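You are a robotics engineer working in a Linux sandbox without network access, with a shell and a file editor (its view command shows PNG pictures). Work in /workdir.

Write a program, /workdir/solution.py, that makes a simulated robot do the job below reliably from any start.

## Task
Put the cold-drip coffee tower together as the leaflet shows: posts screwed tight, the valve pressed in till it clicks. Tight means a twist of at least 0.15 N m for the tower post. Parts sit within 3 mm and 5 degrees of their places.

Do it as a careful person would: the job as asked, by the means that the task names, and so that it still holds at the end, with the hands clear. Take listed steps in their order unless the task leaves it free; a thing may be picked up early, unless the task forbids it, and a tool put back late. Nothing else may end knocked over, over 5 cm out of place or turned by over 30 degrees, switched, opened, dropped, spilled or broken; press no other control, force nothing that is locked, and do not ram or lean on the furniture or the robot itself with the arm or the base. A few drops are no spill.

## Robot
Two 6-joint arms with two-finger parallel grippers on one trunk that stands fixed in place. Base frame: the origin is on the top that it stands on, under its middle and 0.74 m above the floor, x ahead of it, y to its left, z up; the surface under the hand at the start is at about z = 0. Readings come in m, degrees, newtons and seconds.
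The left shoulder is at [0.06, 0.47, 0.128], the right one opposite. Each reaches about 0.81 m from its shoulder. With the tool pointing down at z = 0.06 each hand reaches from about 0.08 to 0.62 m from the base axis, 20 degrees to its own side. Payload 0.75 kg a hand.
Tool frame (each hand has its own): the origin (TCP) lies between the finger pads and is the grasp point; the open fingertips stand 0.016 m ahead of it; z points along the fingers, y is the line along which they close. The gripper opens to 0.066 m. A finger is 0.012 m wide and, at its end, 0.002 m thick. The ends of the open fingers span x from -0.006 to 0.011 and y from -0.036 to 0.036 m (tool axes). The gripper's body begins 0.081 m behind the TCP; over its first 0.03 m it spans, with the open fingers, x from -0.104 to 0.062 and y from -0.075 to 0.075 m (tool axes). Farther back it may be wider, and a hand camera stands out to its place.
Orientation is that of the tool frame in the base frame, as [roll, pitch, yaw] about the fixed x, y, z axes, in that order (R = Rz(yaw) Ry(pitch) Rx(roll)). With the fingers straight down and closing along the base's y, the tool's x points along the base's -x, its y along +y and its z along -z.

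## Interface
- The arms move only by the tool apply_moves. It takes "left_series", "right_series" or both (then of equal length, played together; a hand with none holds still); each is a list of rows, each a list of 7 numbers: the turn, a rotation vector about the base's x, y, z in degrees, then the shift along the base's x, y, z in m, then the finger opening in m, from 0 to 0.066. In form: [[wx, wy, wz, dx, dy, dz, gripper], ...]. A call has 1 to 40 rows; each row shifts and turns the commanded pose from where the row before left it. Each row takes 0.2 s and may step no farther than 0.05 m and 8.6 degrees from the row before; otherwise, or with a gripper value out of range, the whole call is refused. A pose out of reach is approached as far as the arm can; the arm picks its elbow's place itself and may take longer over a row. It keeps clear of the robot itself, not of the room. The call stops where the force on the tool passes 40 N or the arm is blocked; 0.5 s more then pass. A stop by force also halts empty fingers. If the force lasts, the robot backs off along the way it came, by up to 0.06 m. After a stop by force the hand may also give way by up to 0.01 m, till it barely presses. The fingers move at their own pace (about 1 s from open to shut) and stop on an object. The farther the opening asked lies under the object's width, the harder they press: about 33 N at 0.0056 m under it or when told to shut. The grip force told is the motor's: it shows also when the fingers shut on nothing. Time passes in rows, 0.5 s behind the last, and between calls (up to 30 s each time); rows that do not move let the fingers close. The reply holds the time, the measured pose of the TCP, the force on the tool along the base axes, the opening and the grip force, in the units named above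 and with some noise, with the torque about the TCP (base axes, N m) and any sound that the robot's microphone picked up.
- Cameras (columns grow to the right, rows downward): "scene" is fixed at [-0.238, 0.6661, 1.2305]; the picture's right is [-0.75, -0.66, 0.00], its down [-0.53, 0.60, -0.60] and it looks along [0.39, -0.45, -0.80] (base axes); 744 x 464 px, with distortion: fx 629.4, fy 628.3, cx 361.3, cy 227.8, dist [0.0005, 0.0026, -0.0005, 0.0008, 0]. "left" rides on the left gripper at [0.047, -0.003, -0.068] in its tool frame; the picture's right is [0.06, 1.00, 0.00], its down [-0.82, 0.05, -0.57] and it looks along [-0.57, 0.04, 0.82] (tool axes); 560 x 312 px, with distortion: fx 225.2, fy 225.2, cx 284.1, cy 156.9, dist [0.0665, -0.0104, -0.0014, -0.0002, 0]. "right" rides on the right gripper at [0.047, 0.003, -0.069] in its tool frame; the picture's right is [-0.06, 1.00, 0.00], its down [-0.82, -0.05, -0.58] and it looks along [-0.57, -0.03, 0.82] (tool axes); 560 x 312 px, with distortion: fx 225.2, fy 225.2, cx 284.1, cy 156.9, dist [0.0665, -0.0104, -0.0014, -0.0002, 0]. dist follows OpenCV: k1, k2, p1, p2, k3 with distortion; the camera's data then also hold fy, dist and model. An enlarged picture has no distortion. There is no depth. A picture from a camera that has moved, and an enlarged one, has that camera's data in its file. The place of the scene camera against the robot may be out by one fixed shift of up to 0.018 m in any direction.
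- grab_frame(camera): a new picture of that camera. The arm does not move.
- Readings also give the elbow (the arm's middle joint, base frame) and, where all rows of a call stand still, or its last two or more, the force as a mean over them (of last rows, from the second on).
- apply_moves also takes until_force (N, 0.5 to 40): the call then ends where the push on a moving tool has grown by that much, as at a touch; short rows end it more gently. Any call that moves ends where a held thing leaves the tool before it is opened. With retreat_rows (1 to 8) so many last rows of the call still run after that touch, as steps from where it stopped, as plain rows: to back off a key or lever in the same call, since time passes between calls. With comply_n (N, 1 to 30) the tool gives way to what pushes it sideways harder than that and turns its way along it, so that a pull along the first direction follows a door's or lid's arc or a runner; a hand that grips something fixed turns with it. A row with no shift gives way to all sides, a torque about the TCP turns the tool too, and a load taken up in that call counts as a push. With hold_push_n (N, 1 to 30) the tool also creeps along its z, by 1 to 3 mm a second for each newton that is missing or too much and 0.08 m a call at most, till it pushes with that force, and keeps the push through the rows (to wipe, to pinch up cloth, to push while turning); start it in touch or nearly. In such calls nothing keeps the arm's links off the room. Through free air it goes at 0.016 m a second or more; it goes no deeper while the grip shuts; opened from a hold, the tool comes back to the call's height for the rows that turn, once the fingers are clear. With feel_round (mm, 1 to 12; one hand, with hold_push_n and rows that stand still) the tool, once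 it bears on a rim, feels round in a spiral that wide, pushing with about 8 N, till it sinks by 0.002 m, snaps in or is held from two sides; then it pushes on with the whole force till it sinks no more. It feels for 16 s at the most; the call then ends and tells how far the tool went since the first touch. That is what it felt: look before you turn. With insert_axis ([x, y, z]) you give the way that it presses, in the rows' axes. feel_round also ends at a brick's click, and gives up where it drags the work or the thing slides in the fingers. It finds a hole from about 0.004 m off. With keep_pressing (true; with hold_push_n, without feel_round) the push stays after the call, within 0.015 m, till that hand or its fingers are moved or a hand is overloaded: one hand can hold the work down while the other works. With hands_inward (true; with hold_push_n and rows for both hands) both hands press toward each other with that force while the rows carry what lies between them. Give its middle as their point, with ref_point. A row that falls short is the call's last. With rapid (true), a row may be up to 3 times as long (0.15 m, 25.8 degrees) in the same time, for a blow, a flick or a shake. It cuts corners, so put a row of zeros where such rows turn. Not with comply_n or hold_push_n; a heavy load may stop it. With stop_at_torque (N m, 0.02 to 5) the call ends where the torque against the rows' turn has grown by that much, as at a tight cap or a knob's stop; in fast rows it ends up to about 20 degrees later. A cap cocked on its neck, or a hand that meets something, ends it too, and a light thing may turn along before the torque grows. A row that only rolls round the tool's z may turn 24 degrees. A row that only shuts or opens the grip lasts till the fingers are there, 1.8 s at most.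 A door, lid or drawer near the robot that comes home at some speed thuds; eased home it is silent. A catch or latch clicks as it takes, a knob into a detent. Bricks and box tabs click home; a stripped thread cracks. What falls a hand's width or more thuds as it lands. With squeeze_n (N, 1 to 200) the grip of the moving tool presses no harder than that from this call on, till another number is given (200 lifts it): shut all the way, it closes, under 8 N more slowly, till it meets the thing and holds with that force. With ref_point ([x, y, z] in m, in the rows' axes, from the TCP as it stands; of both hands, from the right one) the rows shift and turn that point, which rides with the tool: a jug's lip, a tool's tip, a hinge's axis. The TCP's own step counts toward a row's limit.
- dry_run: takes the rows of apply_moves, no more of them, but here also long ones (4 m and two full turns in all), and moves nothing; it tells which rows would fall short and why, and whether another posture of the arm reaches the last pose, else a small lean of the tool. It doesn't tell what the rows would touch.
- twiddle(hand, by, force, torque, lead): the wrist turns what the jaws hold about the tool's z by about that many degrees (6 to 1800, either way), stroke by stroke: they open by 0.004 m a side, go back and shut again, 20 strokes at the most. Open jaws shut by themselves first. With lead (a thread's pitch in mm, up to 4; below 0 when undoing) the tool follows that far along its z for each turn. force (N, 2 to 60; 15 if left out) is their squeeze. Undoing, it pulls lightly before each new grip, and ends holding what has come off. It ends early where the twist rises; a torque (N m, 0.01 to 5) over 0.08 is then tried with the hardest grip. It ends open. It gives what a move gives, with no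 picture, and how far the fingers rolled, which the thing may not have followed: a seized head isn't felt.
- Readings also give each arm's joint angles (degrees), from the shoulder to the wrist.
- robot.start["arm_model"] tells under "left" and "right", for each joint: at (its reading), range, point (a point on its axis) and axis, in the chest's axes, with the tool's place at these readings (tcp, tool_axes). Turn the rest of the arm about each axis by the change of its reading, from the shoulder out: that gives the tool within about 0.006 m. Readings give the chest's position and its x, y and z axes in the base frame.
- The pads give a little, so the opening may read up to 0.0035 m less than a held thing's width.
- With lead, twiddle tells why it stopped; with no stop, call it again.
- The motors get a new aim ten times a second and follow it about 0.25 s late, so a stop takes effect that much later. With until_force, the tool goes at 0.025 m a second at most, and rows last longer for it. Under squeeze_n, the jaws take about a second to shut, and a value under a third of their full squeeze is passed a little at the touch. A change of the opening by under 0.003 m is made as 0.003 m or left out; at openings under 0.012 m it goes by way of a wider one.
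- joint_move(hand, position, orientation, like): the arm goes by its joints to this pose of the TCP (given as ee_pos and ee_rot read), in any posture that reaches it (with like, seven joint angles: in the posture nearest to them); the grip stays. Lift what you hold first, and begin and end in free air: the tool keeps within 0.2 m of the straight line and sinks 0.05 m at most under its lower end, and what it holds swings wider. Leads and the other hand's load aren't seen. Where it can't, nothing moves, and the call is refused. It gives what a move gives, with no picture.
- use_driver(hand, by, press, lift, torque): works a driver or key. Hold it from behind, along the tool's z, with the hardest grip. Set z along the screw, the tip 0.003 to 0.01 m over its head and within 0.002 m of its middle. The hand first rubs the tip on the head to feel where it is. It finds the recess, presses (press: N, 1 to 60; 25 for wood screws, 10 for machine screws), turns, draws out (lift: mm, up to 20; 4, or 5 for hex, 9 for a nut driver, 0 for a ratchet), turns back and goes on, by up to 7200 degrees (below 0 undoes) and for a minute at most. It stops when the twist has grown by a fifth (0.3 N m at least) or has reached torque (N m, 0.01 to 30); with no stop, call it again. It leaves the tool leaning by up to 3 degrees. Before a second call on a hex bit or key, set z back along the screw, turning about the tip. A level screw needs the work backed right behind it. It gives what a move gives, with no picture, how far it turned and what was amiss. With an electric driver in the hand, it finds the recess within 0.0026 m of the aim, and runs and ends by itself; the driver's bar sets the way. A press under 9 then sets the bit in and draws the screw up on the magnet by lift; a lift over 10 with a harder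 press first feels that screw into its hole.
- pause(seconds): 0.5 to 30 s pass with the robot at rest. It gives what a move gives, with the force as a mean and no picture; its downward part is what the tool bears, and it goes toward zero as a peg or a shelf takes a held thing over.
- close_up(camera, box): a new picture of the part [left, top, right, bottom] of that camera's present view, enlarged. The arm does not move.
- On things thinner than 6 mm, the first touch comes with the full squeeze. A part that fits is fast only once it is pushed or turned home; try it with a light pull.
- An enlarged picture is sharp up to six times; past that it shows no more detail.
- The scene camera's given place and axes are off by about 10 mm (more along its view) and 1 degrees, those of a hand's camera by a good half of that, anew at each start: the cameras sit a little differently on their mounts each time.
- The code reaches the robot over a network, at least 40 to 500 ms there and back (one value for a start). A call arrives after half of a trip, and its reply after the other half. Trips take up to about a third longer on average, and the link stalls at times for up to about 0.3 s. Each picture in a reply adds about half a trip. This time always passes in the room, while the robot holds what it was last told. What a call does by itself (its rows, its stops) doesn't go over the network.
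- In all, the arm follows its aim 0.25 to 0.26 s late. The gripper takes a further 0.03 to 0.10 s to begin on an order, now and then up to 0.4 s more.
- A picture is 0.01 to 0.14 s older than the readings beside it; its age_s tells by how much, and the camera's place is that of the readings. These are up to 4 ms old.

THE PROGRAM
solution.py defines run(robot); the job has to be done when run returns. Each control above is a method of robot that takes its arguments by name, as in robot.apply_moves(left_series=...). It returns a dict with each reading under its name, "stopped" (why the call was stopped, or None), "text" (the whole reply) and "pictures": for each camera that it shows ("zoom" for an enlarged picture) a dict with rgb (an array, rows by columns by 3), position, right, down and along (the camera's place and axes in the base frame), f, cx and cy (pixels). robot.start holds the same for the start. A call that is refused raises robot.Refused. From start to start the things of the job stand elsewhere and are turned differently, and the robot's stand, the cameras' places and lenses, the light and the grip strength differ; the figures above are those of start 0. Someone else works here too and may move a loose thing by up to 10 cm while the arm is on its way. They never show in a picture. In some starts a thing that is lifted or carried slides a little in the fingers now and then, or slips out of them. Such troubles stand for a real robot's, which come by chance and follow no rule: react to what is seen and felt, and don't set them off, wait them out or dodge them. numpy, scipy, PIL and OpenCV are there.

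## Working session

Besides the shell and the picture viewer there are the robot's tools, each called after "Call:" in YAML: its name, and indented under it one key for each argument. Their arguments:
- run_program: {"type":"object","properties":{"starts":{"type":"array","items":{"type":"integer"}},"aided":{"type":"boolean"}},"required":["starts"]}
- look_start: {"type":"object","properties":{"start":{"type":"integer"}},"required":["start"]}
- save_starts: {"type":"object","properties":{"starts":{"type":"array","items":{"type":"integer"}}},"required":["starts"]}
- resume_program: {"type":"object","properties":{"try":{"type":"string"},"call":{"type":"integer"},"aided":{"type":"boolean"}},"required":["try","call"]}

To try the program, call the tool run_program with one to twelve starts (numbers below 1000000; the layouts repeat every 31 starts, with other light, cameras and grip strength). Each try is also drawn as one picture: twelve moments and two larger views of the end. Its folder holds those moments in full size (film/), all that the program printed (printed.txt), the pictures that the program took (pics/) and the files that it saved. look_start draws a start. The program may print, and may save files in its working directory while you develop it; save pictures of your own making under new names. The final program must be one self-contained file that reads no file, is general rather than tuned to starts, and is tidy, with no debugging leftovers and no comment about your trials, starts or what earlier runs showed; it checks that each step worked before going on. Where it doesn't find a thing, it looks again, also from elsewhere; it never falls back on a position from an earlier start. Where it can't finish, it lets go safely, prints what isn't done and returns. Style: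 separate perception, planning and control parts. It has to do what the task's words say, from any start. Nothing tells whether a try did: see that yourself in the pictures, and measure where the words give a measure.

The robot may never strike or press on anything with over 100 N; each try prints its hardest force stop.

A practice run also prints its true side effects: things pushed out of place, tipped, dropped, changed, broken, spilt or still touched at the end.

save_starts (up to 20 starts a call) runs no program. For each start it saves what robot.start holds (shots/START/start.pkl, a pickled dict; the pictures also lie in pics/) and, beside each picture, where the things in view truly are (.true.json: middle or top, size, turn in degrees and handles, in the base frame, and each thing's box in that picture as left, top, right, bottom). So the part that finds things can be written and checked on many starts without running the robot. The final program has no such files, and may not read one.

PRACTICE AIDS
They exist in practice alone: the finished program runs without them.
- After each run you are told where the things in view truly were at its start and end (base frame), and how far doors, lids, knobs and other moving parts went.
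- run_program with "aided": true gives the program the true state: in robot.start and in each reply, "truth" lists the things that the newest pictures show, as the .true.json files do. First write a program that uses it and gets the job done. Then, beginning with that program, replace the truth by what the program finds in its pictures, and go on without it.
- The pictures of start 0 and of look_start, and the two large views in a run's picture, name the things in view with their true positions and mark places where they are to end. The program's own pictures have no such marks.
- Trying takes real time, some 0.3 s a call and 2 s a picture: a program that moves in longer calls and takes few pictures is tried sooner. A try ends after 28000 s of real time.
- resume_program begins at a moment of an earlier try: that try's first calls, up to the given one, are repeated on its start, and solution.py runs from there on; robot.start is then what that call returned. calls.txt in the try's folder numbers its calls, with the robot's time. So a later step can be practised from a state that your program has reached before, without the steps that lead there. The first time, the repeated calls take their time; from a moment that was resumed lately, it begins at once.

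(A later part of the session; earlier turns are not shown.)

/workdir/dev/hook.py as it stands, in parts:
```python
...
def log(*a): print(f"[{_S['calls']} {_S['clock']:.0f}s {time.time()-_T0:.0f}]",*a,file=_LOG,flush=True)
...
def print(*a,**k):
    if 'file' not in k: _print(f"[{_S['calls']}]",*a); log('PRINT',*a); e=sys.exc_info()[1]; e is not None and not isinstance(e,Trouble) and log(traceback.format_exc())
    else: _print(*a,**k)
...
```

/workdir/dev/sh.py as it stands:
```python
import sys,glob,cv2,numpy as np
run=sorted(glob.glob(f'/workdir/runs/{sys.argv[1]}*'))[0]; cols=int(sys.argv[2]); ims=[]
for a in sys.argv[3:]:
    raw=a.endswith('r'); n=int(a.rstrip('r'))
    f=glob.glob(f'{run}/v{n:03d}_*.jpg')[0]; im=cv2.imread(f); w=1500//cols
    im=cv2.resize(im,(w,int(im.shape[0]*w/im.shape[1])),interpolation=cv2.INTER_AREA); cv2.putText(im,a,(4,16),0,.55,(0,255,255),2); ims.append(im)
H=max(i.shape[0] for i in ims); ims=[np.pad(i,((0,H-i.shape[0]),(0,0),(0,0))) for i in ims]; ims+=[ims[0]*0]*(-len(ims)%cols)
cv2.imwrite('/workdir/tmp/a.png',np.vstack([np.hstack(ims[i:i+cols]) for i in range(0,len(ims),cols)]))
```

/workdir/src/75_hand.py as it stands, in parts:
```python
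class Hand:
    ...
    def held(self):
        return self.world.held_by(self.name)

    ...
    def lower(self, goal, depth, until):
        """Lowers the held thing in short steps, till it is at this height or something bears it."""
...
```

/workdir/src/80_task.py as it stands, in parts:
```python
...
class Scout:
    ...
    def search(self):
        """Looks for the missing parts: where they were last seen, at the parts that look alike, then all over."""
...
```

```bash
cd /workdir && python3 dev/sh.py 027_start33 2 512 515 516 533; cat src/20_arm_model.py src/40_estimate.py
```

```text
SHOULDERS = {"left": np.array([0.06, 0.47, 0.128]), "right": np.array([0.06, -0.47, 0.128])}
UPPER_ARM, ELBOW_OFFSET, FOREARM, WRIST_TO_TCP = 0.3, 0.05955, 0.3, 0.1997
JOINT_AXES = [Z, Y, Y, X, Y, X]
WAIST, SHOULDER, ELBOW, FOREARM_ROLL, WRIST_PITCH, WRIST_ROLL = range(6)
JOINT_RANGE = np.array([[-175, 175], [-104, 70], [11.3, 178], [-175, 175], [0, 126], [-175, 175]]) * DEG
FULLY_OPEN = 0.066
FINGERTIP = 0.016


def link_poses(hand, q):
    """The poses of the six links, each with its origin on its joint, and of the tool."""
    q = np.moveaxis(q, -1, 0)
    links = [shift(*SHOULDERS[hand]) @ turn(Z, q[WAIST])]
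    links.append(links[-1] @ turn(Y, q[SHOULDER]))
    links.append(links[-1] @ shift(ELBOW_OFFSET, 0, UPPER_ARM) @ turn(Y, q[ELBOW] - np.pi / 2))
    links.append(links[-1] @ shift(FOREARM) @ turn(X, q[FOREARM_ROLL]))
    links.append(links[-1] @ turn(Y, q[WRIST_PITCH]))
    links.append(links[-1] @ turn(X, q[WRIST_ROLL]))
    return links + [links[-1] @ shift(WRIST_TO_TCP) @ turn(Y, np.pi / 2)]


def tool_pose(hand, q):
    return link_poses(hand, q)[-1]


def joints_for(hand, tool):
    """The elbow-up joint angles for a tool pose (or a stack of them); NaN where it is too far."""
    wrist = tool[..., :3, 3] - WRIST_TO_TCP * tool[..., :3, Z] - SHOULDERS[hand]
    waist = np.arctan2(wrist[..., Y], wrist[..., X])
    span, upper = length(wrist), np.hypot(UPPER_ARM, ELBOW_OFFSET)
    with np.errstate(invalid="ignore"):
        lean = np.arccos(wrist[..., Z] / span) - np.arccos((upper ** 2 + span ** 2 - FOREARM ** 2) / (2 * upper * span))
        bend = np.pi - np.arccos((upper ** 2 + FOREARM ** 2 - span ** 2) / (2 * upper * FOREARM))
    shoulder = lean - np.arctan2(ELBOW_OFFSET, UPPER_ARM)
    rest = turn(Y, np.pi / 2 - lean - bend) @ turn(Z, -waist) @ tool @ turn(Y, -np.pi / 2)
    return np.stack([waist, shoulder, lean + bend - shoulder, np.arctan2(rest[..., 1, 0], -rest[..., 2, 0]),
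                     np.arccos(np.clip(rest[..., 0, 0], -1, 1)), np.arctan2(rest[..., 0, 1], rest[..., 0, 2])], -1)


def joint_twists(links, point):
    """How a point on the tool shifts and turns with each joint: a 6 x 6 matrix."""
    axes = np.array([link[:3, axis] for link, axis in zip(links, JOINT_AXES)])
    levers = point - np.array([link[:3, 3] for link in links[:6]])
    return np.vstack([np.cross(axes, levers).T, axes.T])


def gravity_levers(links):
    """For each joint, the lever with which a weight at the gripper turns it forward."""
    return -joint_twists(links, links[-1][:3, 3] - 0.1 * links[-1][:3, Z])[Z]


@dataclass(eq=False)
class Unknown:
    """Some numbers that are believed to be near zero, within `doubt`."""
    doubt: np.ndarray
    value: np.ndarray
    index: np.ndarray


def moved_to(slopes, lever):
    """Slopes of a nudge, restated for an origin that lies `lever` away."""
    moved = slopes.copy()
    moved[:3] -= cross_matrix(lever) @ slopes[3:]
    return moved


class Place:
    """A pose, given against a parent place up to an unknown nudge."""

    def __init__(self, parent, nominal, unknown=None):
        self.parent, self.nominal, self.unknown = parent, nominal, unknown

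    @property
    def local(self):
        return nudged(self.nominal, self.unknown.value) if self.unknown else self.nominal

    def locate(self, known):
        """The pose in the base frame, the slopes of its nudge, and the unknowns' indices that these are for."""
        if self not in known:
            known[self] = self._locate(known)
        return known[self]

    def _locate(self, known):
        parent, slopes, index = (np.eye(4), np.zeros((6, 0)), np.zeros(0, int))
        if self.parent:
            parent, slopes, index = self.parent.locate(known)
        pose = parent @ self.local
        slopes = moved_to(slopes, pose[:3, 3] - parent[:3, 3])
        if self.unknown:
            slopes = np.hstack([slopes, np.kron(np.eye(2), parent[:3, :3])])
            index = np.concatenate([index, self.unknown.index])
        return pose, slopes, index

    @property
    def pose(self):
        return self.locate({})[0]


class Flaws:
    """How an arm truly stands against its readings: its foot is a little off, and so is each joint."""
    FOOT = [2.5 * MM, 2 * MM, 0.8 * MM, 0.1 * DEG, 0.2 * DEG, 0.3 * DEG]
    JOINTS = np.array([0.8, 0.7, 0.7, 2.5, 1.8, 2.5]) * DEG

    def __init__(self, hand, estimate):
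        self.hand = hand
        self.foot = Place(None, np.eye(4), estimate.unknown(self.FOOT))
        self.offsets = estimate.unknown(self.JOINTS)

    def links(self, q):
        """The true poses of the links and the tool at these readings."""
        return list(self.foot.local @ np.array(link_poses(self.hand, q + self.offsets.value)))

    def readings(self, tool):
        """The readings at which the tool truly has this pose."""
        return joints_for(self.hand, inverse(self.foot.local) @ tool) - self.offsets.value


class Stance(Place):
    """The tool's true place at one reading of the joints; its own nudge is what the flaws don't explain."""
    DOUBT = [0.25 * MM] * 3 + [0.08 * DEG] * 3

    def __init__(self, flaws, q, estimate):
        super().__init__(flaws.foot, None, estimate.unknown(self.DOUBT))
        self.flaws, self.q = flaws, q

    def _locate(self, known):
        foot, slopes, index = self.parent.locate(known)
        links = self.flaws.links(self.q)
        tcp = links[-1][:3, 3]
        slopes = np.hstack([moved_to(slopes, tcp - foot[:3, 3]), joint_twists(links, tcp), np.eye(6)])
        index = np.concatenate([index, self.flaws.offsets.index, self.unknown.index])
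        return nudged(links[-1], self.unknown.value), slopes, index


def relate(viewer, place, known):
    """One place in another's axes: the pose, the slopes of its nudge, and their unknowns' indices."""
    viewer_pose, viewer_slopes, viewer_index = viewer.locate(known)
    pose, slopes, index = place.locate(known)
    slopes = np.hstack([slopes, -moved_to(viewer_slopes, pose[:3, 3] - viewer_pose[:3, 3])])
    index, column = np.unique(np.concatenate([index, viewer_index]), return_inverse=True)
    slopes = np.kron(np.eye(2), viewer_pose[:3, :3].T) @ slopes @ np.eye(len(index))[column]
    return inverse(viewer_pose) @ pose, slopes, index


@dataclass(eq=False)
class Sighting:
    camera: Place
    place: Place
    match: Match
    thing: object
    misfit: float = 0.0


class Estimate:
    """The least-squares account of all sightings: where things are, and how arms and cameras err."""
    FADING = 0.25

    def __init__(self):
        self.unknowns, self.sightings = [], []
        self.covariance = np.zeros((0, 0))
        self.earlier_values, self.earlier_information = np.zeros(0), np.zeros((0, 0))

    def unknown(self, doubt):
        doubt = np.array(doubt, float)
        self.unknowns.append(Unknown(doubt, 0 * doubt, len(self.covariance) + np.arange(len(doubt))))
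        self.covariance = linalg.block_diag(self.covariance, np.diag(doubt ** 2))
        return self.unknowns[-1]

    def expect(self, viewer, place):
        """One place's pose in another's axes, and the spread of that."""
        pose, slopes, index = relate(viewer, place, {})
        return pose, slopes @ self.covariance[np.ix_(index, index)] @ slopes.T

    def _residual(self, sighting, known):
        pose, slopes, index = relate(sighting.camera, sighting.place, known)
        match = sighting.match
        residual = match.weights @ nudge_between(match.pose, pose, sighting.thing.shape.round) - match.pull
        return residual, match.weights @ slopes, index

    def add(self, sighting, limit):
        """Takes a sighting in at once, unless it goes against what is known by more than the limit."""
        residual, slopes, index = self._residual(sighting, {})
        shared = self.covariance[:, index] @ slopes.T
        expected = np.linalg.inv(slopes @ shared[index] + np.eye(6))
        sighting.misfit = residual @ expected @ residual
        if sighting.misfit > limit:
            return False
        self.sightings.append(sighting)
        self.covariance -= shared @ expected @ shared.T
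        self._step(-shared @ expected @ residual)
        return True

    def widen(self, unknown, times):
        """Makes less of a first guess that came from a picture, so that the picture doesn't count twice."""
        unknown.doubt[:3] *= np.where(unknown.doubt[:3] > 1 * MM, times, 1)
        self.solve(1)

    def _step(self, step):
        for unknown in self.unknowns:
            unknown.value = unknown.value + step[unknown.index]

    def solve(self, rounds=2):
        """Weighs all sightings anew, giving less weight to those that disagree with the rest."""
        doubt = np.concatenate([unknown.doubt for unknown in self.unknowns])
        fresh = doubt[len(self.earlier_values):]
        for _ in range(rounds):
            information = linalg.block_diag(self.earlier_information, np.diag(fresh ** -2.0))
            values = np.concatenate([unknown.value for unknown in self.unknowns])
            demand = information @ (np.append(self.earlier_values, 0 * fresh) - values)
            known = {}
            for sighting in self.sightings:
                residual, slopes, index = self._residual(sighting, known)
                sighting.misfit = residual @ residual
                weighted = slopes.T / (1 + (sighting.misfit / 20) ** 2)
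                information[np.ix_(index, index)] += weighted @ slopes
                demand[index] -= weighted @ residual
            scale = np.outer(doubt, doubt)
            self.covariance = np.linalg.inv(information * scale) * scale
            self._step(self.covariance @ demand)

    def sum_up(self, unknowns):
        """Keeps what the sightings tell of these unknowns, a little faded, and forgets all else."""
        index = np.concatenate([unknown.index for unknown in unknowns])
        doubt = np.concatenate([unknown.doubt for unknown in unknowns])
        scale = np.outer(doubt, doubt)
        information = (1 - self.FADING) * np.linalg.inv(self.covariance[np.ix_(index, index)] / scale)
        information += self.FADING * np.eye(len(index))
        self.covariance, self.earlier_information = np.linalg.inv(information) * scale, information / scale
        self.earlier_values = np.concatenate([unknown.value for unknown in unknowns])
        self.unknowns, self.sightings = unknowns, []
        for unknown, new_index in zip(unknowns, np.arange(len(index)).reshape(-1, 6)):
            unknown.index = new_index
```

View /workdir/tmp/a.png

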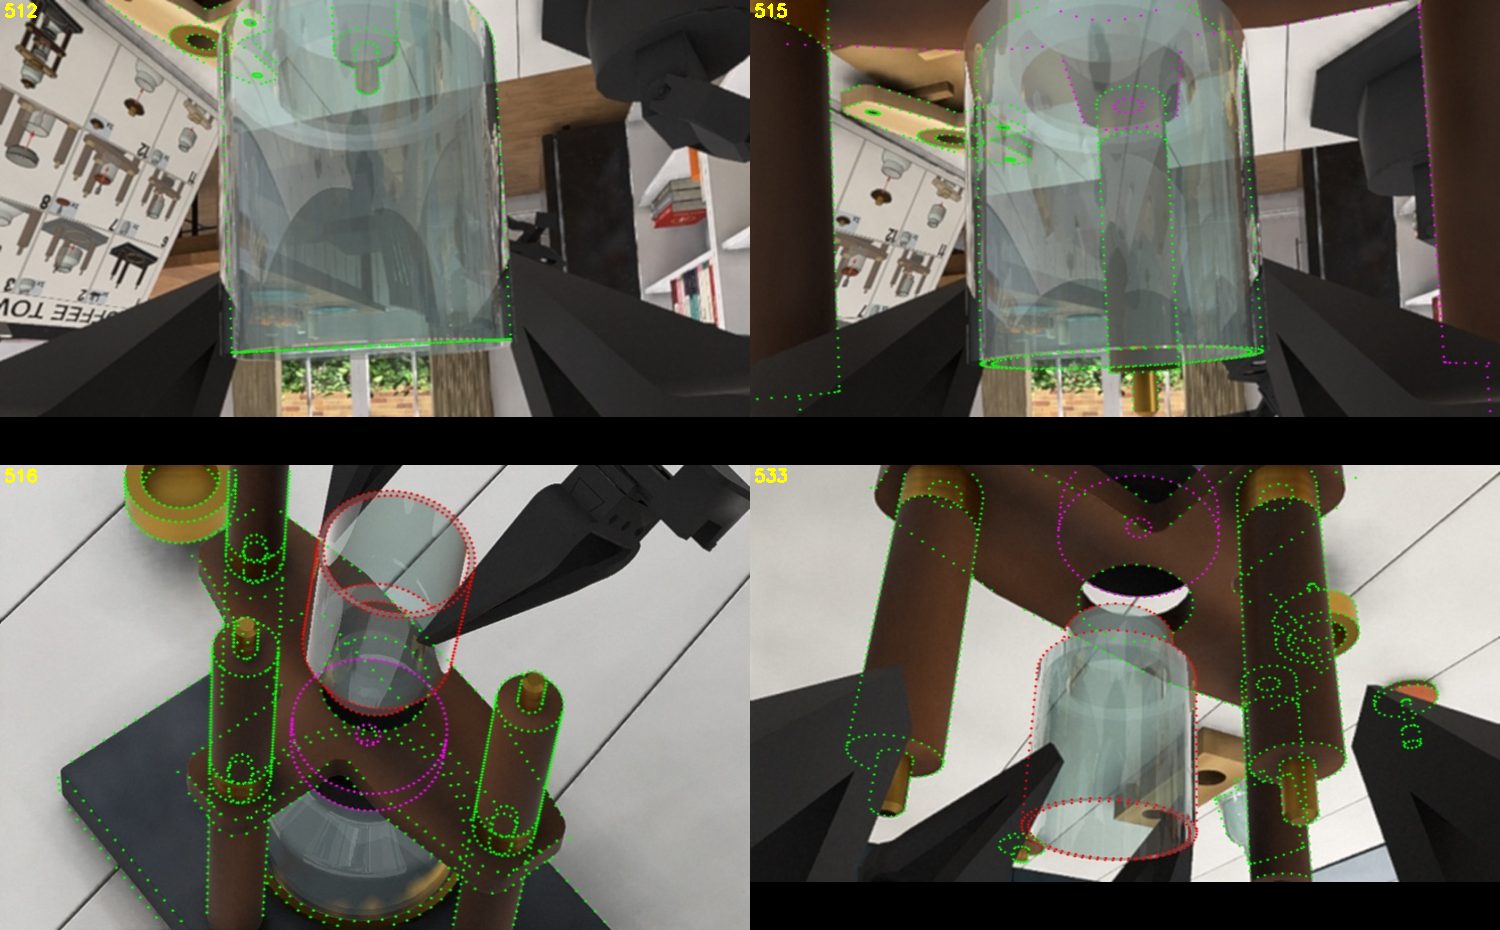

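```bash
cd /workdir && cat src/30_vision.py; cat dev/env.py
```

```text
# ======================================================================================
# PERCEPTION
# ======================================================================================

# Each material's colours against the white table: weight, then mean and spread of `colour_features`.
COLOURS = [
    (TABLE, 0.15, 0.01, 0.04, -0.53, 0.023, 0.018, 0.032, -0.103, -0.103, 0.365),
    (TABLE, 0.85, 0.00, 0.00, 0.01, 0.019, 0.010, 0.027, -0.052, -0.078, 0.123),
    (WALNUT, 0.71, 0.54, 0.59, -3.19, 0.147, 0.178, 0.059, 0.240, 0.080, 0.264),
    (WALNUT, 0.29, 0.59, 0.72, -2.60, 0.198, 0.268, 0.065, 0.025, 0.078, 0.328),
    (BRASS, 0.16, 0.64, 0.98, -3.50, 0.285, 0.385, 0.289, 0.234, 0.328, 0.088),
    (BRASS, 0.37, 0.56, 1.56, -2.22, 0.105, 0.275, 0.207, 0.041, 0.289, 0.316),
    (BRASS, 0.48, 0.50, 1.66, -1.43, 0.074, 0.339, 0.254, 0.012, 0.260, 0.292),
    (MAPLE, 0.20, 0.37, 0.90, -1.40, 0.087, 0.172, 0.092, -0.463, -0.043, 0.346),
    (MAPLE, 0.80, 0.29, 0.78, -0.30, 0.076, 0.101, 0.058, -0.154, -0.036, 0.093),
    (OAK, 0.25, 0.46, 0.99, -2.23, 0.079, 0.170, 0.099, 0.126, 0.346, 0.427),
    (OAK, 0.75, 0.46, 1.09, -0.89, 0.046, 0.065, 0.058, -0.202, 0.017, 0.239),
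    (CLAY, 1.00, 1.21, 1.35, -1.76, 0.133, 0.186, 0.060, -0.040, 0.105, 0.252),
    (SLATE, 1.00, -0.11, -0.20, -2.68, 0.049, 0.048, 0.053, -0.120, -0.065, 0.274),
    (BLACK, 1.00, 0.00, -0.04, -3.48, 0.039, 0.020, 0.056, -0.017, -0.027, 0.215),
    (STEEL, 0.75, 0.02, 0.08, -1.74, 0.041, 0.030, 0.043, -0.079, -0.119, 0.308),
    (STEEL, 0.25, 0.01, 0.08, -0.97, 0.033, 0.017, 0.033, 0.035, -0.109, 0.272),
    (GLASS, 0.23, -0.21, -0.04, -0.67, 0.099, 0.081, 0.055, -0.242, 0.084, 0.247),
    (GLASS, 0.77, -0.20, -0.07, -0.48, 0.075, 0.032, 0.029, 0.107, -0.010, 0.255),
]
WHITE = 200
EDGE_CHANNEL = len(MATERIALS)
UNCLAIMED_CHANNEL = EDGE_CHANNEL + 2
GAMMA = 2.2
LEVELS = 5


def colour_features(rgb):
    """Redness, yellowness and brightness on a log scale, of colours whose white is WHITE."""
    red, green, blue = np.moveaxis(np.log((rgb / WHITE) ** GAMMA + 0.015), -1, 0)
    return np.stack([red - green, (red + green) / 2 - blue, green], axis=-1)


@functools.cache
def material_table():
    """For every colour (six bits a channel), how likely it is to be each material."""
    levels = np.arange(64) * 4 + 1.5
    colours = np.stack(np.meshgrid(levels, levels, levels, indexing="ij"), axis=-1).reshape(-1, 3)
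    features = colour_features(colours).astype(np.float32)
    density = np.full((len(MATERIALS), len(colours)), 1e-9, np.float32)
    density[PLAIN] = 0.02
    for material, weight, *numbers in COLOURS:
        spread = np.zeros((3, 3), np.float32)
        spread[np.tril_indices(3)] = numbers[3:]
        misfit = np.sum(((features - np.float32(numbers[:3])) @ np.linalg.inv(spread).T) ** 2, axis=1)
        density[material] += weight / np.linalg.det(spread) * (1 + misfit / 6) ** -4.5
    return np.ascontiguousarray((255 * density / density.sum(axis=0)).astype(np.uint8).T)


def mosaic(pictures):
    """One picture made of several close-ups that a camera took from the same place."""
    focal = max(picture["f"] for picture in pictures)
    scales = [focal / picture["f"] for picture in pictures]
    starts = np.array([-scale * np.array([p["cx"], p["cy"]]) for scale, p in zip(scales, pictures)])
    ends = starts + [scale * (np.array(p["rgb"].shape[1::-1]) - 1) for scale, p in zip(scales, pictures)]
    origin = starts.min(axis=0)
    width, height = (ends.max(axis=0) - origin).astype(int)
    rgb = np.zeros((height, width, 3), np.uint8)
    for picture, scale, start in zip(pictures, scales, starts):
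        cv2.warpAffine(picture["rgb"], np.column_stack([scale * np.eye(2), start - origin]), (width, height), rgb,
                       cv2.INTER_CUBIC, cv2.BORDER_TRANSPARENT)
    return dict(pictures[0], rgb=rgb, f=focal, cx=-origin[0], cy=-origin[1])


class View:
    """A picture without distortion, with the maps that shapes are matched against."""

    def __init__(self, picture):
        self.picture, self.rgb, self.focal = picture, picture["rgb"], picture["f"]
        self.centre = np.array([picture["cx"], picture["cy"]])
        self.size = np.array(self.rgb.shape[1::-1])
        self.light = cv2.GaussianBlur(255 * (self.rgb.astype(np.float32) / 255) ** GAMMA, (0, 0), 0.7)
        self.white = np.full(3, float(WHITE))
        self._maps = {}

    def project(self, points):
        return self.centre + self.focal * points[..., :2] / np.maximum(points[..., 2:], 1e-3)

    def rays(self, pixels):
        return np.column_stack([(pixels - self.centre) / self.focal, np.ones(len(pixels))])

    def shows(self, points):
        pixels = self.project(points)
        return (points[..., Z] > 0.02) & np.all((pixels > 3) & (pixels < self.size - 4), axis=-1)

    def balance(self, camera, usual):
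        """Takes the picture's white from the table; where too little of that shows, the usual white."""
        rows, columns = np.mgrid[2:self.size[1]:8, 2:self.size[0]:8].reshape(2, -1)
        rays = self.rays(np.column_stack([columns, rows])) @ camera[:3, :3].T
        ground = camera[:2, 3] - rays[:, :2] * camera[Z, 3] / np.minimum(rays[:, Z:], -1e-3)
        colours = self.rgb[rows, columns].astype(float)
        pale = (colours.min(axis=1) > 0.72 * colours.max(axis=1)) & (colours[:, 1] > 0.55 * usual[1])
        colours = colours[pale & np.all((ground > WORK_AREA[0]) & (ground < WORK_AREA[1]), axis=1)]
        self.white = usual
        if len(colours) > 0.1 * len(rows):
            low, high = np.percentile(colours[:, 1], [50, 85])
            self.white = colours[(colours[:, 1] >= low) & (colours[:, 1] <= high)].mean(axis=0)

    def level_for(self, shape, pose):
        """The coarseness at which the shape is some seventy pixels across."""
        radius = self.focal * min(shape.radius, 0.07) / max(pose[Z, 3], 0.05)
        return int(np.clip(np.log2(radius / 25), 0, 3))

    def maps(self, level):
        """Evidence for each material and for edges in each direction, framed by a border of zeros."""
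        if level not in self._maps:
            size = tuple(self.size // 2 ** level)
            rgb = cv2.resize(self.rgb, size, interpolation=cv2.INTER_AREA)
            code = np.minimum(rgb * np.float32(WHITE / 4 / self.white), 63).astype(np.int32) @ np.int32([4096, 64, 1])
            materials = material_table()[code].astype(np.float32) / 255 - 0.3
            tone = cv2.GaussianBlur(np.sqrt(rgb.astype(np.float32) + 10) * 20, (0, 0), 0.8)
            across, down = cv2.Sobel(tone, -1, 1, 0) / 8, cv2.Sobel(tone, -1, 0, 1) / 8
            xx, xy, yy = (np.einsum("ijk,ijk->ij", a, b) for a, b in ((across, across), (across, down), (down, down)))
            strength = cv2.dilate(xx + yy, np.ones((3, 3))) + 12
            stack = np.dstack([materials, (xx - yy) / strength, 2 * xy / strength, rgb.any(axis=2)]).astype(np.float32)
            stack = cv2.copyMakeBorder(cv2.GaussianBlur(stack, (0, 0), 0.7), 1, 1, 1, 1, cv2.BORDER_CONSTANT)
            self._maps[level] = (100 * stack).astype(np.int8)
        return self._maps[level]

    def claim(self, shape, pose):
        """Takes the evidence that a known shape accounts for out of the maps, but not what lies on top of it."""
        channels = [GLASS] if shape.clear else slice(None)
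        for solid in shape.bulk:
            points = carry(pose, solid.skin(solid.radius / 4))
            pixels = self.project(points[points[:, Z] > 0.005]).clip(-10000, 10000)
            for level in range(LEVELS if len(pixels) > 2 else 0):
                maps = self.maps(level)
                outline = np.int32((cv2.convexHull(np.float32(pixels)) + 0.5) / 2 ** level + 1)
                covered = cv2.fillConvexPoly(np.zeros(maps.shape[:2], np.uint8), outline, 1) > 0
                if shape in BEARERS:
                    foreign = np.delete(maps[..., :EDGE_CHANNEL], solid.materials, axis=2).max(axis=2)
                    covered &= ~ndimage.binary_opening(foreign > maps[..., solid.materials].max(axis=2) + 20)
                cells = maps[covered]
                cells[:, channels] = cells[:, UNCLAIMED_CHANNEL] = 0
                maps[covered] = cells

    def cells(self, pixels, level):
        """Where pixels lie in the maps of a level, as flat indices."""
        rows, columns = self.maps(level).shape[:2]
        scale = (self.size // 2 ** level) / self.size
        column = np.clip((pixels[..., 0] + 0.5) * scale[0] + 1, 0, columns - 1).astype(np.int32)
        row = np.clip((pixels[..., 1] + 0.5) * scale[1] + 1, 0, rows - 1).astype(np.int32)
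        return row * columns + column

    def evidence(self, pixels, channels, level):
        maps = self.maps(level)
        return maps.ravel()[self.cells(pixels, level) * maps.shape[2] + channels] * np.float32(0.01)

    def edges_across(self, pixels, normals, reach):
        """The offsets and strengths of the picture's edges on short lines through the pixels."""
        offsets = np.arange(-reach - 1, reach + 1.01, 0.5)
        lines = pixels[:, None] + offsets[:, None] * normals[:, None]
        profile = 0
        for aside in (-1.4, 0, 1.4):
            spots = (lines + aside * normals[:, None, ::-1] * [-1, 1]).astype(np.float32)
            profile = profile + cv2.remap(self.light, spots[..., 0], spots[..., 1], cv2.INTER_CUBIC,
                                          borderMode=cv2.BORDER_REPLICATE) / 3
        slope = length(profile[:, 2:] - profile[:, :-2])
        before, here, after = slope[:, :-2], slope[:, 1:-1], slope[:, 2:]
        refinement = np.clip(0.25 * (before - after) / np.minimum(before - 2 * here + after, -1e-6), -0.25, 0.25)
        brightness = cv2.blur(profile.max(axis=2), (7, 1))[:, 2:-2]
        contrast = here * (150 / (brightness + 15)) ** 0.77 / GAMMA
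        return offsets[2:-2] + refinement, np.where((here > before) & (here >= after), contrast, 0)


def hidden(points, blockers):
    """Which points (camera axes) lie behind one of the blockers, each a shape and its pose."""
    result = np.zeros(len(points), bool)
    if len(points):
        middle = unit(points.mean(axis=0))
        cone = np.arccos(np.clip(unit(points) @ middle, -1, 1)).max()
        for shape, pose in blockers:
            centre = pose[:3, :3] @ shape.centre + pose[:3, 3]
            distance = length(centre)
            if distance > shape.radius:
                if np.arccos(np.clip(centre @ middle / distance, -1, 1)) > cone + np.arcsin(shape.radius / distance):
                    continue
            reach, _ = shape.hit(inverse(pose)[:3, 3], points @ pose[:3, :3])
            result |= reach < 1 - 0.7 * MM / length(points)
    return result


def visible_edges(view, shape, pose, blockers, gap):
    """Edge points about `gap` pixels apart that the camera can see, and the share that they make up."""
    depth = max(carry(pose, shape.centre[None])[0, Z], 0.05)
    edges = shape.edges(inverse(pose)[:3, 3], max(gap * depth / view.focal, shape.radius / 25))
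    total = max(len(edges), 1)
    edges = edges.only(view.shows(carry(pose, edges.points)))
    edges = edges.only(~hidden(carry(pose, edges.points + 0.5 * MM * edges.normals), blockers))
    return edges, len(edges) / total


def edge_normals(view, edges, pose):
    """The edge points' pixels, and the outward normals of the edges there."""
    pixels = view.project(carry(pose, edges.points))
    along = view.project(carry(pose, edges.points + 1e-5 * edges.tangents)) - pixels
    outward = view.project(carry(pose, edges.points + 1e-5 * edges.normals)) - pixels
    normals = unit(along[:, ::-1] * [1, -1])
    return pixels, normals * np.where(np.sum(normals * outward, axis=1) < 0, -1, 1)[:, None]


class Template:
    """What a shape should look like in a view: weighted samples of materials and edges."""
    GRID = 30

    def __init__(self, view, shape, pose, blockers):
        self.view, self.level = view, view.level_for(shape, pose)
        edges, self.share = visible_edges(view, shape, pose, blockers, 4 * 2 ** self.level)
        _, normals = edge_normals(view, edges, pose)
        weights = np.where(edges.outline, 1.0, 0.5)
        weights *= self.share / max(weights.sum(), 1)
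        points, materials, amounts = self._regions(shape, pose, blockers)
        self.points = np.vstack([points, edges.points, edges.points])
        self.channels = np.concatenate([materials, np.repeat([EDGE_CHANNEL, EDGE_CHANNEL + 1], len(edges))])
        self.weights = np.concatenate([amounts, weights * (normals[:, 0] ** 2 - normals[:, 1] ** 2),
                                       weights * 2 * normals[:, 0] * normals[:, 1]]).astype(np.float32)

    def _regions(self, shape, pose, blockers):
        """Samples inside the outline count for the shape; the same materials just outside, against it."""
        skin = carry(pose, shape.coloured)
        outline = self.view.project(skin[skin[:, Z] > 0.02]).clip(-self.view.size, 2 * self.view.size)
        if len(outline) < 3:
            return np.zeros((0, 3)), np.zeros(0, int), np.zeros(0)
        step = max(np.sqrt(np.prod(np.ptp(outline, axis=0))) / self.GRID, 1.0)
        axes = [np.arange(low - 4 * step, high + 4 * step, step) for low, high in zip(outline.min(0), outline.max(0))]
        grid = np.stack(np.meshgrid(*axes), axis=-1)
        rays = self.view.rays(grid.reshape(-1, 2))
        reach, materials = shape.hit(inverse(pose)[:3, 3], rays @ pose[:3, :3])
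        inside = np.isfinite(reach)
        if not inside.any():
            return np.zeros((0, 3)), np.zeros(0, int), np.zeros(0)
        apart, nearest = ndimage.distance_transform_edt(~inside.reshape(grid.shape[:2]), return_indices=True)
        nearest = np.ravel_multi_index(nearest, grid.shape[:2]).ravel()
        points, materials = rays * reach[nearest, None], materials[nearest]
        counts = np.bincount(materials[inside], minlength=len(MATERIALS))
        weights = np.where(materials == PLAIN, 0, np.maximum(counts[materials], 1) ** -0.35)
        around = (apart.ravel() > 0) & (apart.ravel() < 3.1)
        weights *= inside / max(weights[inside].sum(), 1e-9) - 0.6 * around / max(weights[around].sum(), 1e-9)
        keep = np.flatnonzero((weights != 0) & self.view.shows(points))
        keep = keep[~hidden(points[keep], blockers)]
        if len(keep) > 300:
            few = np.random.default_rng(0).choice(keep, 300, replace=False)
            weights[few] *= len(keep) / 300
            keep = few
        return carry(inverse(pose), points[keep]), materials[keep], weights[keep]

    def score(self, poses, coarser=0):
        """How well the picture bears the shape out at each pose; over 1 for a clear, whole view."""
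        pixels = self.view.project(carry(np.float32(poses), np.float32(self.points)))
        return self.view.evidence(pixels, self.channels, self.level + coarser) @ self.weights

    def open_share(self, pose):
        """The share of the shape that is in the picture and not claimed by others."""
        inner = (self.weights > 0) & (self.channels < EDGE_CHANNEL)
        pixels = self.view.project(carry(pose, self.points[inner]))
        return self.view.evidence(pixels, UNCLAIMED_CHANNEL, self.level) @ self.weights[inner]


def nudged_many(pose, nudges):
    poses = np.tile(pose, (len(nudges), 1, 1))
    poses[:, :3, :3] = Rotation.from_rotvec(nudges[:, 3:]).as_matrix() @ pose[:3, :3]
    poses[:, :3, 3] += nudges[:, :3]
    return poses


def best_pose(score, pose, spread, rounds=5, draws=500):
    """Climbs a score from a pose of the given spread, by drawing poses ever closer to the best ones."""
    random = np.random.default_rng(0)
    root = np.linalg.cholesky(spread + 1e-12 * np.eye(6))
    kept, width = np.zeros((1, 6)), 1.2
    for step in range(rounds):
        trial = kept[random.integers(len(kept), size=draws)] + width * random.standard_normal((draws, 6))
        trial[:len(kept)] = kept
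        values = score(nudged_many(pose, trial @ root.T), step < rounds / 3) - 0.004 * np.sum(trial ** 2, axis=1)
        kept = trial[np.argsort(-values)[:max(4, 24 >> step)]]
        width *= 0.33 if step == 0 else 0.55
    return nudged(pose, root @ kept[0])


@dataclass
class Match:
    """A shape's fit to a view. The picture asks that `weights` times a nudge of `pose` be `pull`."""
    pose: np.ndarray
    weights: np.ndarray
    pull: np.ndarray
    support: float      # the share of the visible edges that the picture has too
    share: float        # the share of the edges that are visible


def fit_edges(view, shape, guess, spread, pose, blockers, first_blur):
    """Settles the shape's edges on the picture's, starting at `pose` and mindful of `guess` and its spread."""
    prior = linalg.block_diag(np.linalg.inv(spread + 1e-12 * np.eye(6)), 1 / 0.35 ** 2)
    rough = max(0.6, 0.12 * MM * view.focal / pose[Z, 3])
    blurs = np.geomspace(max(first_blur, 1.5 * rough), rough, 5)
    swelling = 0.0
    for stage, blur in enumerate(blurs):
        if stage in (0, 3):
            edges, share = visible_edges(view, shape, pose, blockers, 3.5)
            if len(edges) < 12:
                return None
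        points = carry(pose, edges.points)
        pixels, normals = edge_normals(view, edges, pose)
        across = np.column_stack([normals, -np.sum(normals * points[:, :2], axis=1) / points[:, Z]])
        across *= view.focal / points[:, Z:]
        slopes = np.column_stack([across, np.cross(points - pose[:3, 3], across), edges.outline])
        offsets, contrast = view.edges_across(pixels, normals, np.ceil(3 * blur + 1))
        trust = contrast ** 2 / (contrast ** 2 + (3.5 if shape.clear else 6) ** 2)
        so_far = np.append(nudge_between(guess, pose), 0)
        step = np.append(np.zeros(6), swelling)
        for _ in range(5):
            votes = trust * np.exp(-0.5 * ((offsets - (slopes @ step)[:, None]) / blur) ** 2)
            total = votes.sum(axis=1)
            target = (votes * offsets).sum(axis=1) / (total + 1e-9)
            weight = total / (total + 0.25) / blur ** 2 * min(1, 100 / len(edges))
            information, demand = slopes.T @ (slopes * weight[:, None]), slopes.T @ (weight * target)
            step = np.linalg.solve(information + prior, demand - prior @ so_far)
        fitted_from, pose, swelling = pose, nudged(pose, step[:6]), step[6]
    importance = np.where(edges.outline, 1.0, 0.3)
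    support = np.average(np.minimum(votes.max(axis=1) / 0.5, 1), weights=importance)
    coupling = information[:6, 6] / (information[6, 6] + prior[6, 6])
    information, demand = information[:6, :6] - np.outer(coupling, information[6, :6]), demand[:6] - coupling * demand[6]
    floor = np.diag(np.array([0.1 * MM, 0.1 * MM, 0.1 * MM + 0.001 * pose[Z, 3], *[0.1 * DEG] * 3]) ** 2)
    softening = np.linalg.inv(np.eye(6) + information @ floor)
    values, axes = np.linalg.eigh(softening @ information)
    values = np.maximum(values, 1e-3)
    return Match(fitted_from, np.sqrt(values)[:, None] * axes.T, axes.T @ softening @ demand / np.sqrt(values),
                 float(support), share)


def match_shape(view, shape, guess, spread, blockers):
    """Finds the shape near a guessed pose (camera axes) of the given spread, as the best of a few fits."""
    scale = view.focal / max(guess[Z, 3], 0.05)
    doubt = scale * np.sqrt(max(spread[X, X], spread[Y, Y]) + shape.radius ** 2 * np.trace(spread[3:, 3:]) / 6)
    grain = 2 ** view.level_for(shape, guess)
    starts = [(guess, 0.35), (guess, 1)]
    if doubt > 1.5 * grain:
        pose = guess
        for width in (1, 0.3) if doubt > 6 * grain else (1,):
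            template = Template(view, shape, pose, blockers if width < 1 or doubt < 6 * grain else [])
            if template.share < 0.1:
                return None
            pose = best_pose(template.score, pose, spread * width ** 2, draws=1500 if doubt > 12 * grain else 400)
        starts.append((pose, 1))
    matches = [fit_edges(view, shape, guess, spread * width ** 2, pose, blockers, min(doubt * width, 1.7 * grain))
               for pose, width in starts]
    return max(filter(None, matches), key=lambda match: match.support * match.share ** 0.25, default=None)


import os; os.environ["OMP_NUM_THREADS"]=os.environ["OPENBLAS_NUM_THREADS"]="1"
import sys,pickle,glob,time,os
for _f in sorted(glob.glob('/workdir/src/*.py')): exec(compile(open(_f).read(),_f,'exec'))
np.set_printoptions(precision=2,suppress=True,linewidth=170)
NAMES={'coffee tower base':BASE,'coffee carafe':CARAFE,'carafe funnel':FUNNEL,'dark tower shelf':DARK_SHELF,'pale tower shelf':PALE_SHELF,'grounds cup':CUP,'filter stone':STONE,'sprinkler dish':DISH,'water flask':FLASK,'flask lid':LID,'tower post':POST,'drip valve':VALVE}
def truth_pose(t):
    s=NAMES[t['name']]; return shift(*t['centre'])@turn(Z,t['yaw']*DEG)@shift(*-s.centre)
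def cam_pose(c):
    U,_,V=np.linalg.svd(np.stack([c['right'],c['down'],c['along']],1)); return frame(U@V,c['position'])
def overlay(view,items,k=2,blockers=(),gap=4):
    im=cv2.resize(view.rgb[:,:,::-1],None,fx=k,fy=k,interpolation=cv2.INTER_CUBIC) if k!=1 else view.rgb[:,:,::-1].copy()
    for it in items:
        s,T=it[:2]; col=it[2] if len(it)>2 else (255,0,255)
        e,_=visible_edges(view,s,T,[b for b in blockers if b[1] is not T],gap/k)
        for u in view.project(carry(T,e.points)): cv2.circle(im,tuple(int(round(a*8)) for a in (u+.5)*k-.5),7,col,-1,cv2.LINE_AA,3)
    return im
def sheet(ims,cols,path='/workdir/tmp/a.png',w=None):
    if w: ims=[cv2.resize(i,(w,int(i.shape[0]*w/i.shape[1])),interpolation=cv2.INTER_AREA) for i in ims]
    H=max(i.shape[0] for i in ims); W=max(i.shape[1] for i in ims); ims=[np.pad(i,((0,H-i.shape[0]),(0,W-i.shape[1]),(0,0))) for i in ims]; ims+=[ims[0]*0]*(-len(ims)%cols)
    cv2.imwrite(path,np.vstack([np.hstack(ims[i:i+cols]) for i in range(0,len(ims),cols)]))
def label(im,t,y=14):
    cv2.putText(im,str(t),(3,y),cv2.FONT_HERSHEY_SIMPLEX,0.5,(0,0,0),3,cv2.LINE_AA); cv2.putText(im,str(t),(3,y),cv2.FONT_HERSHEY_SIMPLEX,0.5,(0,255,255),1,cv2.LINE_AA); return im
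SURVEYS=sorted(glob.glob('/workdir/runs/01[01]_start*'),key=lambda r:int(r.split('start')[1]))
def zooms(run):
    L=pickle.load(open(f'/workdir/runs/{run}/log.pkl','rb')); out=[]; last=None
    for tag,r,cmd in L:
        if 'clock' in r: last=r
        if 'zoom' in r['pictures']: out.append(dict(tag=tag,pic=r['pictures']['zoom'],reading=last,truth=r.get('truth')))
    return out
def bright(rgb,g=0.55): return (255*(rgb/255.)**g).astype(np.uint8)
def tool_of(reading,hand): return frame(Rotation.from_euler('xyz',reading[hand+'_ee_rot'],degrees=True).as_matrix(),reading[hand+'_ee_pos'])
def survey(n):
    r=[r for r in SURVEYS if r.endswith('start%d'%n)][0]; return r,pickle.load(open(r+'/log.pkl','rb'))
FLAT=np.full((64**3,len(MATERIALS)),76,np.uint8)
def survey_views(n):
    r,d=survey(n); b=pickle.load(open('/workdir/tmp/boot2.pkl','rb'))[r]
    vs=[View(mosaic([l['pic'] for l in d['log'] if l['tag']=='tile']))]+[View(l['pic']) for l in d['log'] if l['camera']!='scene']
    usual={}
    for v,(h,C,B) in zip(vs,b['views']): v.cam=C; v.hand=h; v.balance(C,usual.get(h,v.white)); usual[h]=v.white
    return vs,d,b
SHAPES={s.name:s for s in [*NAMES.values(),LEAFLET,RACK,BLOCK,TRUNK,ARM_FOOT,*LINKS,GRIPPER_BODY,*fingers(.066)]}; SHAPES['x']=finger_roots(66.)
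STARTS=[0,2,4,5,6,8,10,11,16]
def crop(v,s,g,W=270):
    u=v.project(carry(g,s.skin)); c=(u.min(0)+u.max(0))/2; r=np.ptp(u,axis=0).max()*.62; k=W/(2*r); M=np.array([[k,0,-k*(c[0]-r)],[0,k,-k*(c[1]-r)]])
    return View(dict(rgb=cv2.warpAffine(v.rgb,M,(W,W),flags=cv2.INTER_CUBIC),f=v.focal*k,cx=k*v.centre[0]+M[0,2],cy=k*v.centre[1]+M[1,2]))
def rundir(r): return sorted(glob.glob(f'/workdir/runs/{r}*'))[0]
def load_state(path,link=None):
    class U(pickle.Unpickler):
        def persistent_load(s,k): return link if k=='link' else globals()[k]
    return U(open(path,'rb')).load()
def load_pics(r):
    P=pickle.load(open(rundir(r)+'/pics.pkl','rb'))
    for p in P.values(): p['pic']['rgb']=cv2.imdecode(p['pic']['rgb'],1)
    return P
def view_of(p):
    v=View(p['pic']); v.white=p['white']; return v
def blockers_of(p,o):
    ops=[p['reading'][h+'_gripper_width'] for h in HANDS if True]; out=[]; k={'fingers':0,'finger roots':0}
    for n,T in o['blockers']:
        if n in k: out.append((fingers(ops[k[n]])[n!='fingers'],T)); k[n]+=1
        else: out.append((SHAPES[n],T))
    return out
def state_at(r,call):
    """builder saved at a call, with a link that holds the first reading from then on"""
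    P=pickle.load(open(rundir(r)+'/pics.pkl','rb')); k=min(n for n in P if n>=call)
    link=Link.__new__(Link); link.reading=P[k]['reading']; link.clicks=0
    return load_state(f'{rundir(r)}/state_{call}.pkl',link)
```

```bash
cd /workdir && cat > dev/t9.py <<'E'
import re,glob,pickle,sys
for r in sorted(glob.glob('runs/02[4-7]_start*')):
    L=open(r+'/log.txt').read().split('\n'); held=None
    for i,l in enumerate(L):
        m=re.search(r'  take (left|right) (.*?) [\d.]+ \(',l)
        if m: nxt=m.group(2)
        if 'taken, opening' in l: held=nxt
        if 'CHECK' in l or 'PUT DOWN' in l or 'LOSE' in l: held=None
        if held and 'shot scene' in l:
            m=re.search(re.escape(held[:6])+r':N ([\d.]+)/([\d.]+)(/\d+)?',l)
            if m and any('verify' in x.lower() or 'look on' in x for x in L[i+1:i+2]):
                tk=next((x for x in L[i:] if 'takes' in x),'')
                print(r[5:],l.split()[0],m.group(0),re.search(r'err.*',l).group(0)[:24] if 'err' in l else '', '| base',(re.search(r'err\S*\[.*?\]',L[i+1]) or [''])[0],tk.split('takes')[-1][:26])
E
python3 dev/t9.py | head -60
```

```text
025_start19 [55 carafe:N 0.84/0.57/203 err[15.6  1.3  0.6] tilt | base err[11.7 -2.1  0.2]  False [-0.8  0.3  3.7] [-
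025_start19 [66 carafe:N 0.83/0.58/196 err[15.2  0.6  0.6] tilt | base err[15.2  0.6  0.6]  False [ 1.7 -0.   3.8] [-
025_start19 [85 carafe:N 0.86/0.64/256 err[15.7  0.8  0.5] tilt | base err[11.7 -2.2  0.1]  False [3.9 1.  4.4] [-1.3
025_start19 [99 carafe:N 0.85/0.66/292 err[15.8  1.6  1.4] tilt | base err[11.7 -2.2  0. ]  False [-0.4  4.   5.9] [1
025_start19 [108 carafe:N 0.83/0.66/297 err[15.9  0.9  1.2] tilt | base err[15.9  0.9  1.2]  False [ 0.2 -0.4  5.9] [-
025_start19 [125 carafe:N 0.83/0.67/318 err[15.9  0.9  1.3] tilt | base err[11.7 -2.2  0.1]  False [3.9 5.  1.5] [ 1.1
025_start19 [137 carafe:N 0.86/0.68/288 err[15.5  1.5  2.1] tilt | base err[11.6 -2.1  0.1]  False [-2.6 -0.1  6.6] [-
025_start19 [147 carafe:N 0.79/0.72/232 err[16.3  1.7  2.2] tilt | base err[16.3  1.7  2.2]  False [ 2.5 -1.   5.7] [-
025_start19 [174 carafe:N 0.80/0.76/115 err[15.1  0.8  1.2] tilt | base err[11.9 -2.1  0. ]  False [3.  2.6 3.3] [ 1.4
025_start19 [214 carafe:N 0.80/0.72/155 err[15.2  1.2  1. ] tilt | base err[11.8 -2.   0. ]  False [-1.7  1.8  6. ] [-
025_start19 [226 carafe:N 0.83/0.74/285 err[16.1  2.   2.2] tilt | base err[16.1  2.   2.2]  False [ 0.6 -0.3  7.6] [-
025_start19 [238 carafe:N 0.82/0.74/275 err[15.6  1.5  2.5] tilt | base err[11.8 -2.1  0. ]  True [3.7 2.6 2.8] [-0.8 
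025_start5 [862 flask:N 0.83/0.88/92 err[15.1 -1.2 -1.4] tilt | base err[16.  -2.2  0. ]  True [-0.2  1.1 -1.4] [ 0
026_start14 [534 filter:N 0.88/0.85/60 err[ 1.4 -0.2  1.7] tilt | base err[ 0.9  0.4 -0. ]  True [-0.6 -0.   1.5] [-0
026_start14 [689 flask:N 0.87/0.81/108 err[ 1.6  2.5 -0.8] tilt | base err[1.  0.1 0. ]  False [ 0.4 -0.4  9.2] [ 
026_start14 [700 flask:N 0.88/0.80/120 err[ 1.2  2.5 -1.3] tilt | base err[ 1.2  2.5 -1.3]  True [ 0.7  1.5 -1.6] [ 0
026_start15 [524 filter:N 0.86/0.88/64 err[ 5.5 -5.4  1.1] tilt | base err[ 5.3 -4.7 -0. ]  True [0.4 0.6 5.2] [ 0.3 
026_start15 [694 flask:N 0.82/0.62/63 err[ 6.3 -3.8  0.1] tilt | base err[ 5.2 -4.2  0. ]  True [ 0.9  0.3 -0. ] [ 0
026_start18 [518 filter:N 0.85/0.84/69 err[-2.3  2.4  0.4] tilt | base err[-1.9  3.   0. ]  True [-1.1 -0.4  7. ] [-0
026_start18 [671 flask:N 0.82/0.74/91 err[-2.5  3.5  0.2] tilt | base err[-1.9  2.7  0. ]  True [ 0.8  1.3 -0.5] [ 0
026_start19 [53 carafe:N 0.82/0.59/146 err[3.9 6.  0.4] tilt 0. | base err[0.9 3.8 0. ]  True [ 0.2 -0.2  2.7] [-3
026_start19 [787 flask:N 0.86/0.81/82 err[ 1.1  4.6 -0.8] tilt | base err[1.3 3.4 0. ]  True [ 0.4  0.4 -0.3] [ 0
026_start3 [1223 flask:N 0.87/0.74/68 err[ 4.1  3.5 -0.7] tilt | base err[2.2 1.2 0. ]  False [-5.3  6.1 10.9] [ 
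026_start3 [1236 flask:N 0.82/0.77/63 err[ 3.4  3.7 -0.9] tilt | base err[ 3.4  3.7 -0.9]  True [-0.2  1.9  0.1] [ 1
027_start3 [982 flask:N 0.86/0.78/83 err[2.  4.1 0.1] tilt 0. | base err[2.1 2.7 0. ]  True [-0.6  0.4 -0.2] [ 0
027_start32 [747 flask:N 0.81/0.72/156 err[-0.3  0.9 -0.2] tilt | base err[-1.  -0.2  0.1]  True [-0.2  0.9 -0.6] [0.
027_start33 [516 cup:N 0.94/0.90/230 err[-1.2  8.7  1.5] tilt | base err[-2.3  3.1  0. ]  False [ 0.3  0.8 17.5] [-
027_start33 [530 cup:N 0.92/0.90/328 err[-0.8  9.5  0.4] tilt | base err[-0.8  9.5  0.4]  False [ 2.3  1.3 17.3] [-
027_start33 [548 cup:N 0.94/0.91/338 err[-0.8 10.3  1.5] tilt | base err[-2.3  3.2  0. ]  False [ 2.   1.4 18.8] [-
027_start33 [562 cup:N 0.94/0.92/285 err[-0.6 10.   1.7] tilt | base err[-2.3  3.3  0.1]  False [0.8 6.1 1.6] [ 1.1
027_start33 [578 cup:N 0.94/0.92/367 err[-0.2  9.4  1.3] tilt | base err[-0.2  9.4  1.3]  False [-1.1 -1.1 19.3] [-
027_start33 [590 cup:N 0.93/0.92/358 err[-0.8  9.8  0.9] tilt | base err[-2.3  3.2  0. ]  False [2.1 5.3 1.8] [ 0. 
027_start33 [604 cup:N 0.95/0.92/412 err[-0.4 10.4  1.2] tilt | base err[-2.3  3.3  0. ]  False [-1.5  3.3 19.8] [ 
027_start33 [615 cup:N 0.92/0.93/371 err[0.  9.8 1.5] tilt 0. | base err[0.  9.8 1.5]  False [ 0.2 -0.6 20. ] [ 
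027_start33 [632 cup:N 0.77/0.94/231  | base err[-1.9  2.8 -0. ]  False [ 0.6  1.7 20.2] [ 
027_start33 [638 cup:N 0.94/0.95/205 err[-2.9 10.   2.6] tilt | base err[-2.3  3.3  0.1]  False [ 0.6  1.7 20.2] [ 
027_start33 [649 cup:N 0.94/0.95/239 err[-2.8  9.   2.6] tilt | base err[-2.8  9.   2.6]  False [ 0.3  2.  20. ] [ 
027_start33 [662 cup:N 0.95/0.95/265 err[-3.1  9.3  3. ] tilt | base err[-2.4  3.3 -0. ]  False [ 3.9  1.4 20.4] [ 
027_start33 [676 cup:N 0.94/0.95/259 err[-3.3  8.9  2.8] tilt | base err[-2.4  3.3 -0. ]  False [ 1.2  2.2 20. ] [ 
027_start33 [688 cup:N 0.96/0.95/455 err[-3.1 10.6  3. ] tilt | base err[-3.1 10.6  3. ]  False [-1.7 -3.1 20.1] [-
027_start33 [704 cup:N 0.96/0.95/184 err[-3.1  8.6  3.8] tilt | base err[-2.4  3.3  0.1]  False [ 2.4  7.8 21. ] [ 
027_start33 [713 cup:N 0.93/0.95/322 err[-3.  10.1  2.8] tilt | base err[-2.3  3.3  0. ]  False [-1.7 -1.1 20.1] [-
027_start33 [725 cup:N 0.95/0.95/203 err[-3.1  9.1  4.9] tilt | base err[-3.1  9.1  4.9]  False [ 2.3 -0.7 20.5] [ 
027_start33 [742 cup:N 0.78/0.96/77  | base err[-1.9  2.9 -0. ]  True [-0.7  1.  -0.5] [ 0
027_start33 [968 flask:N 0.72/0.76/112 err[-0.3  6.1  0.8] tilt | base err[-2.4  3.6  0. ]  False [-1.4  0.5 11.6] [-
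027_start33 [982 flask:N 0.70/0.77/102 err[-0.5  5.6 -0. ] tilt | base err[-0.5  5.6 -0. ]  False [ 0.5  0.7 11.4] [ 
027_start33 [997 flask:N 0.72/0.77/94 err[-0.3  5.7  0.4] tilt | base err[-2.4  3.6  0. ]  True [2.3 1.  0.8] [-0.1 
027_start39 [722 flask:N 0.79/0.73/51 err[ 0.4 -1.8 -0.6] tilt | base err[-0.5 -2.5 -0. ]  True [ 0.6  1.  -0.5] [ 0
```

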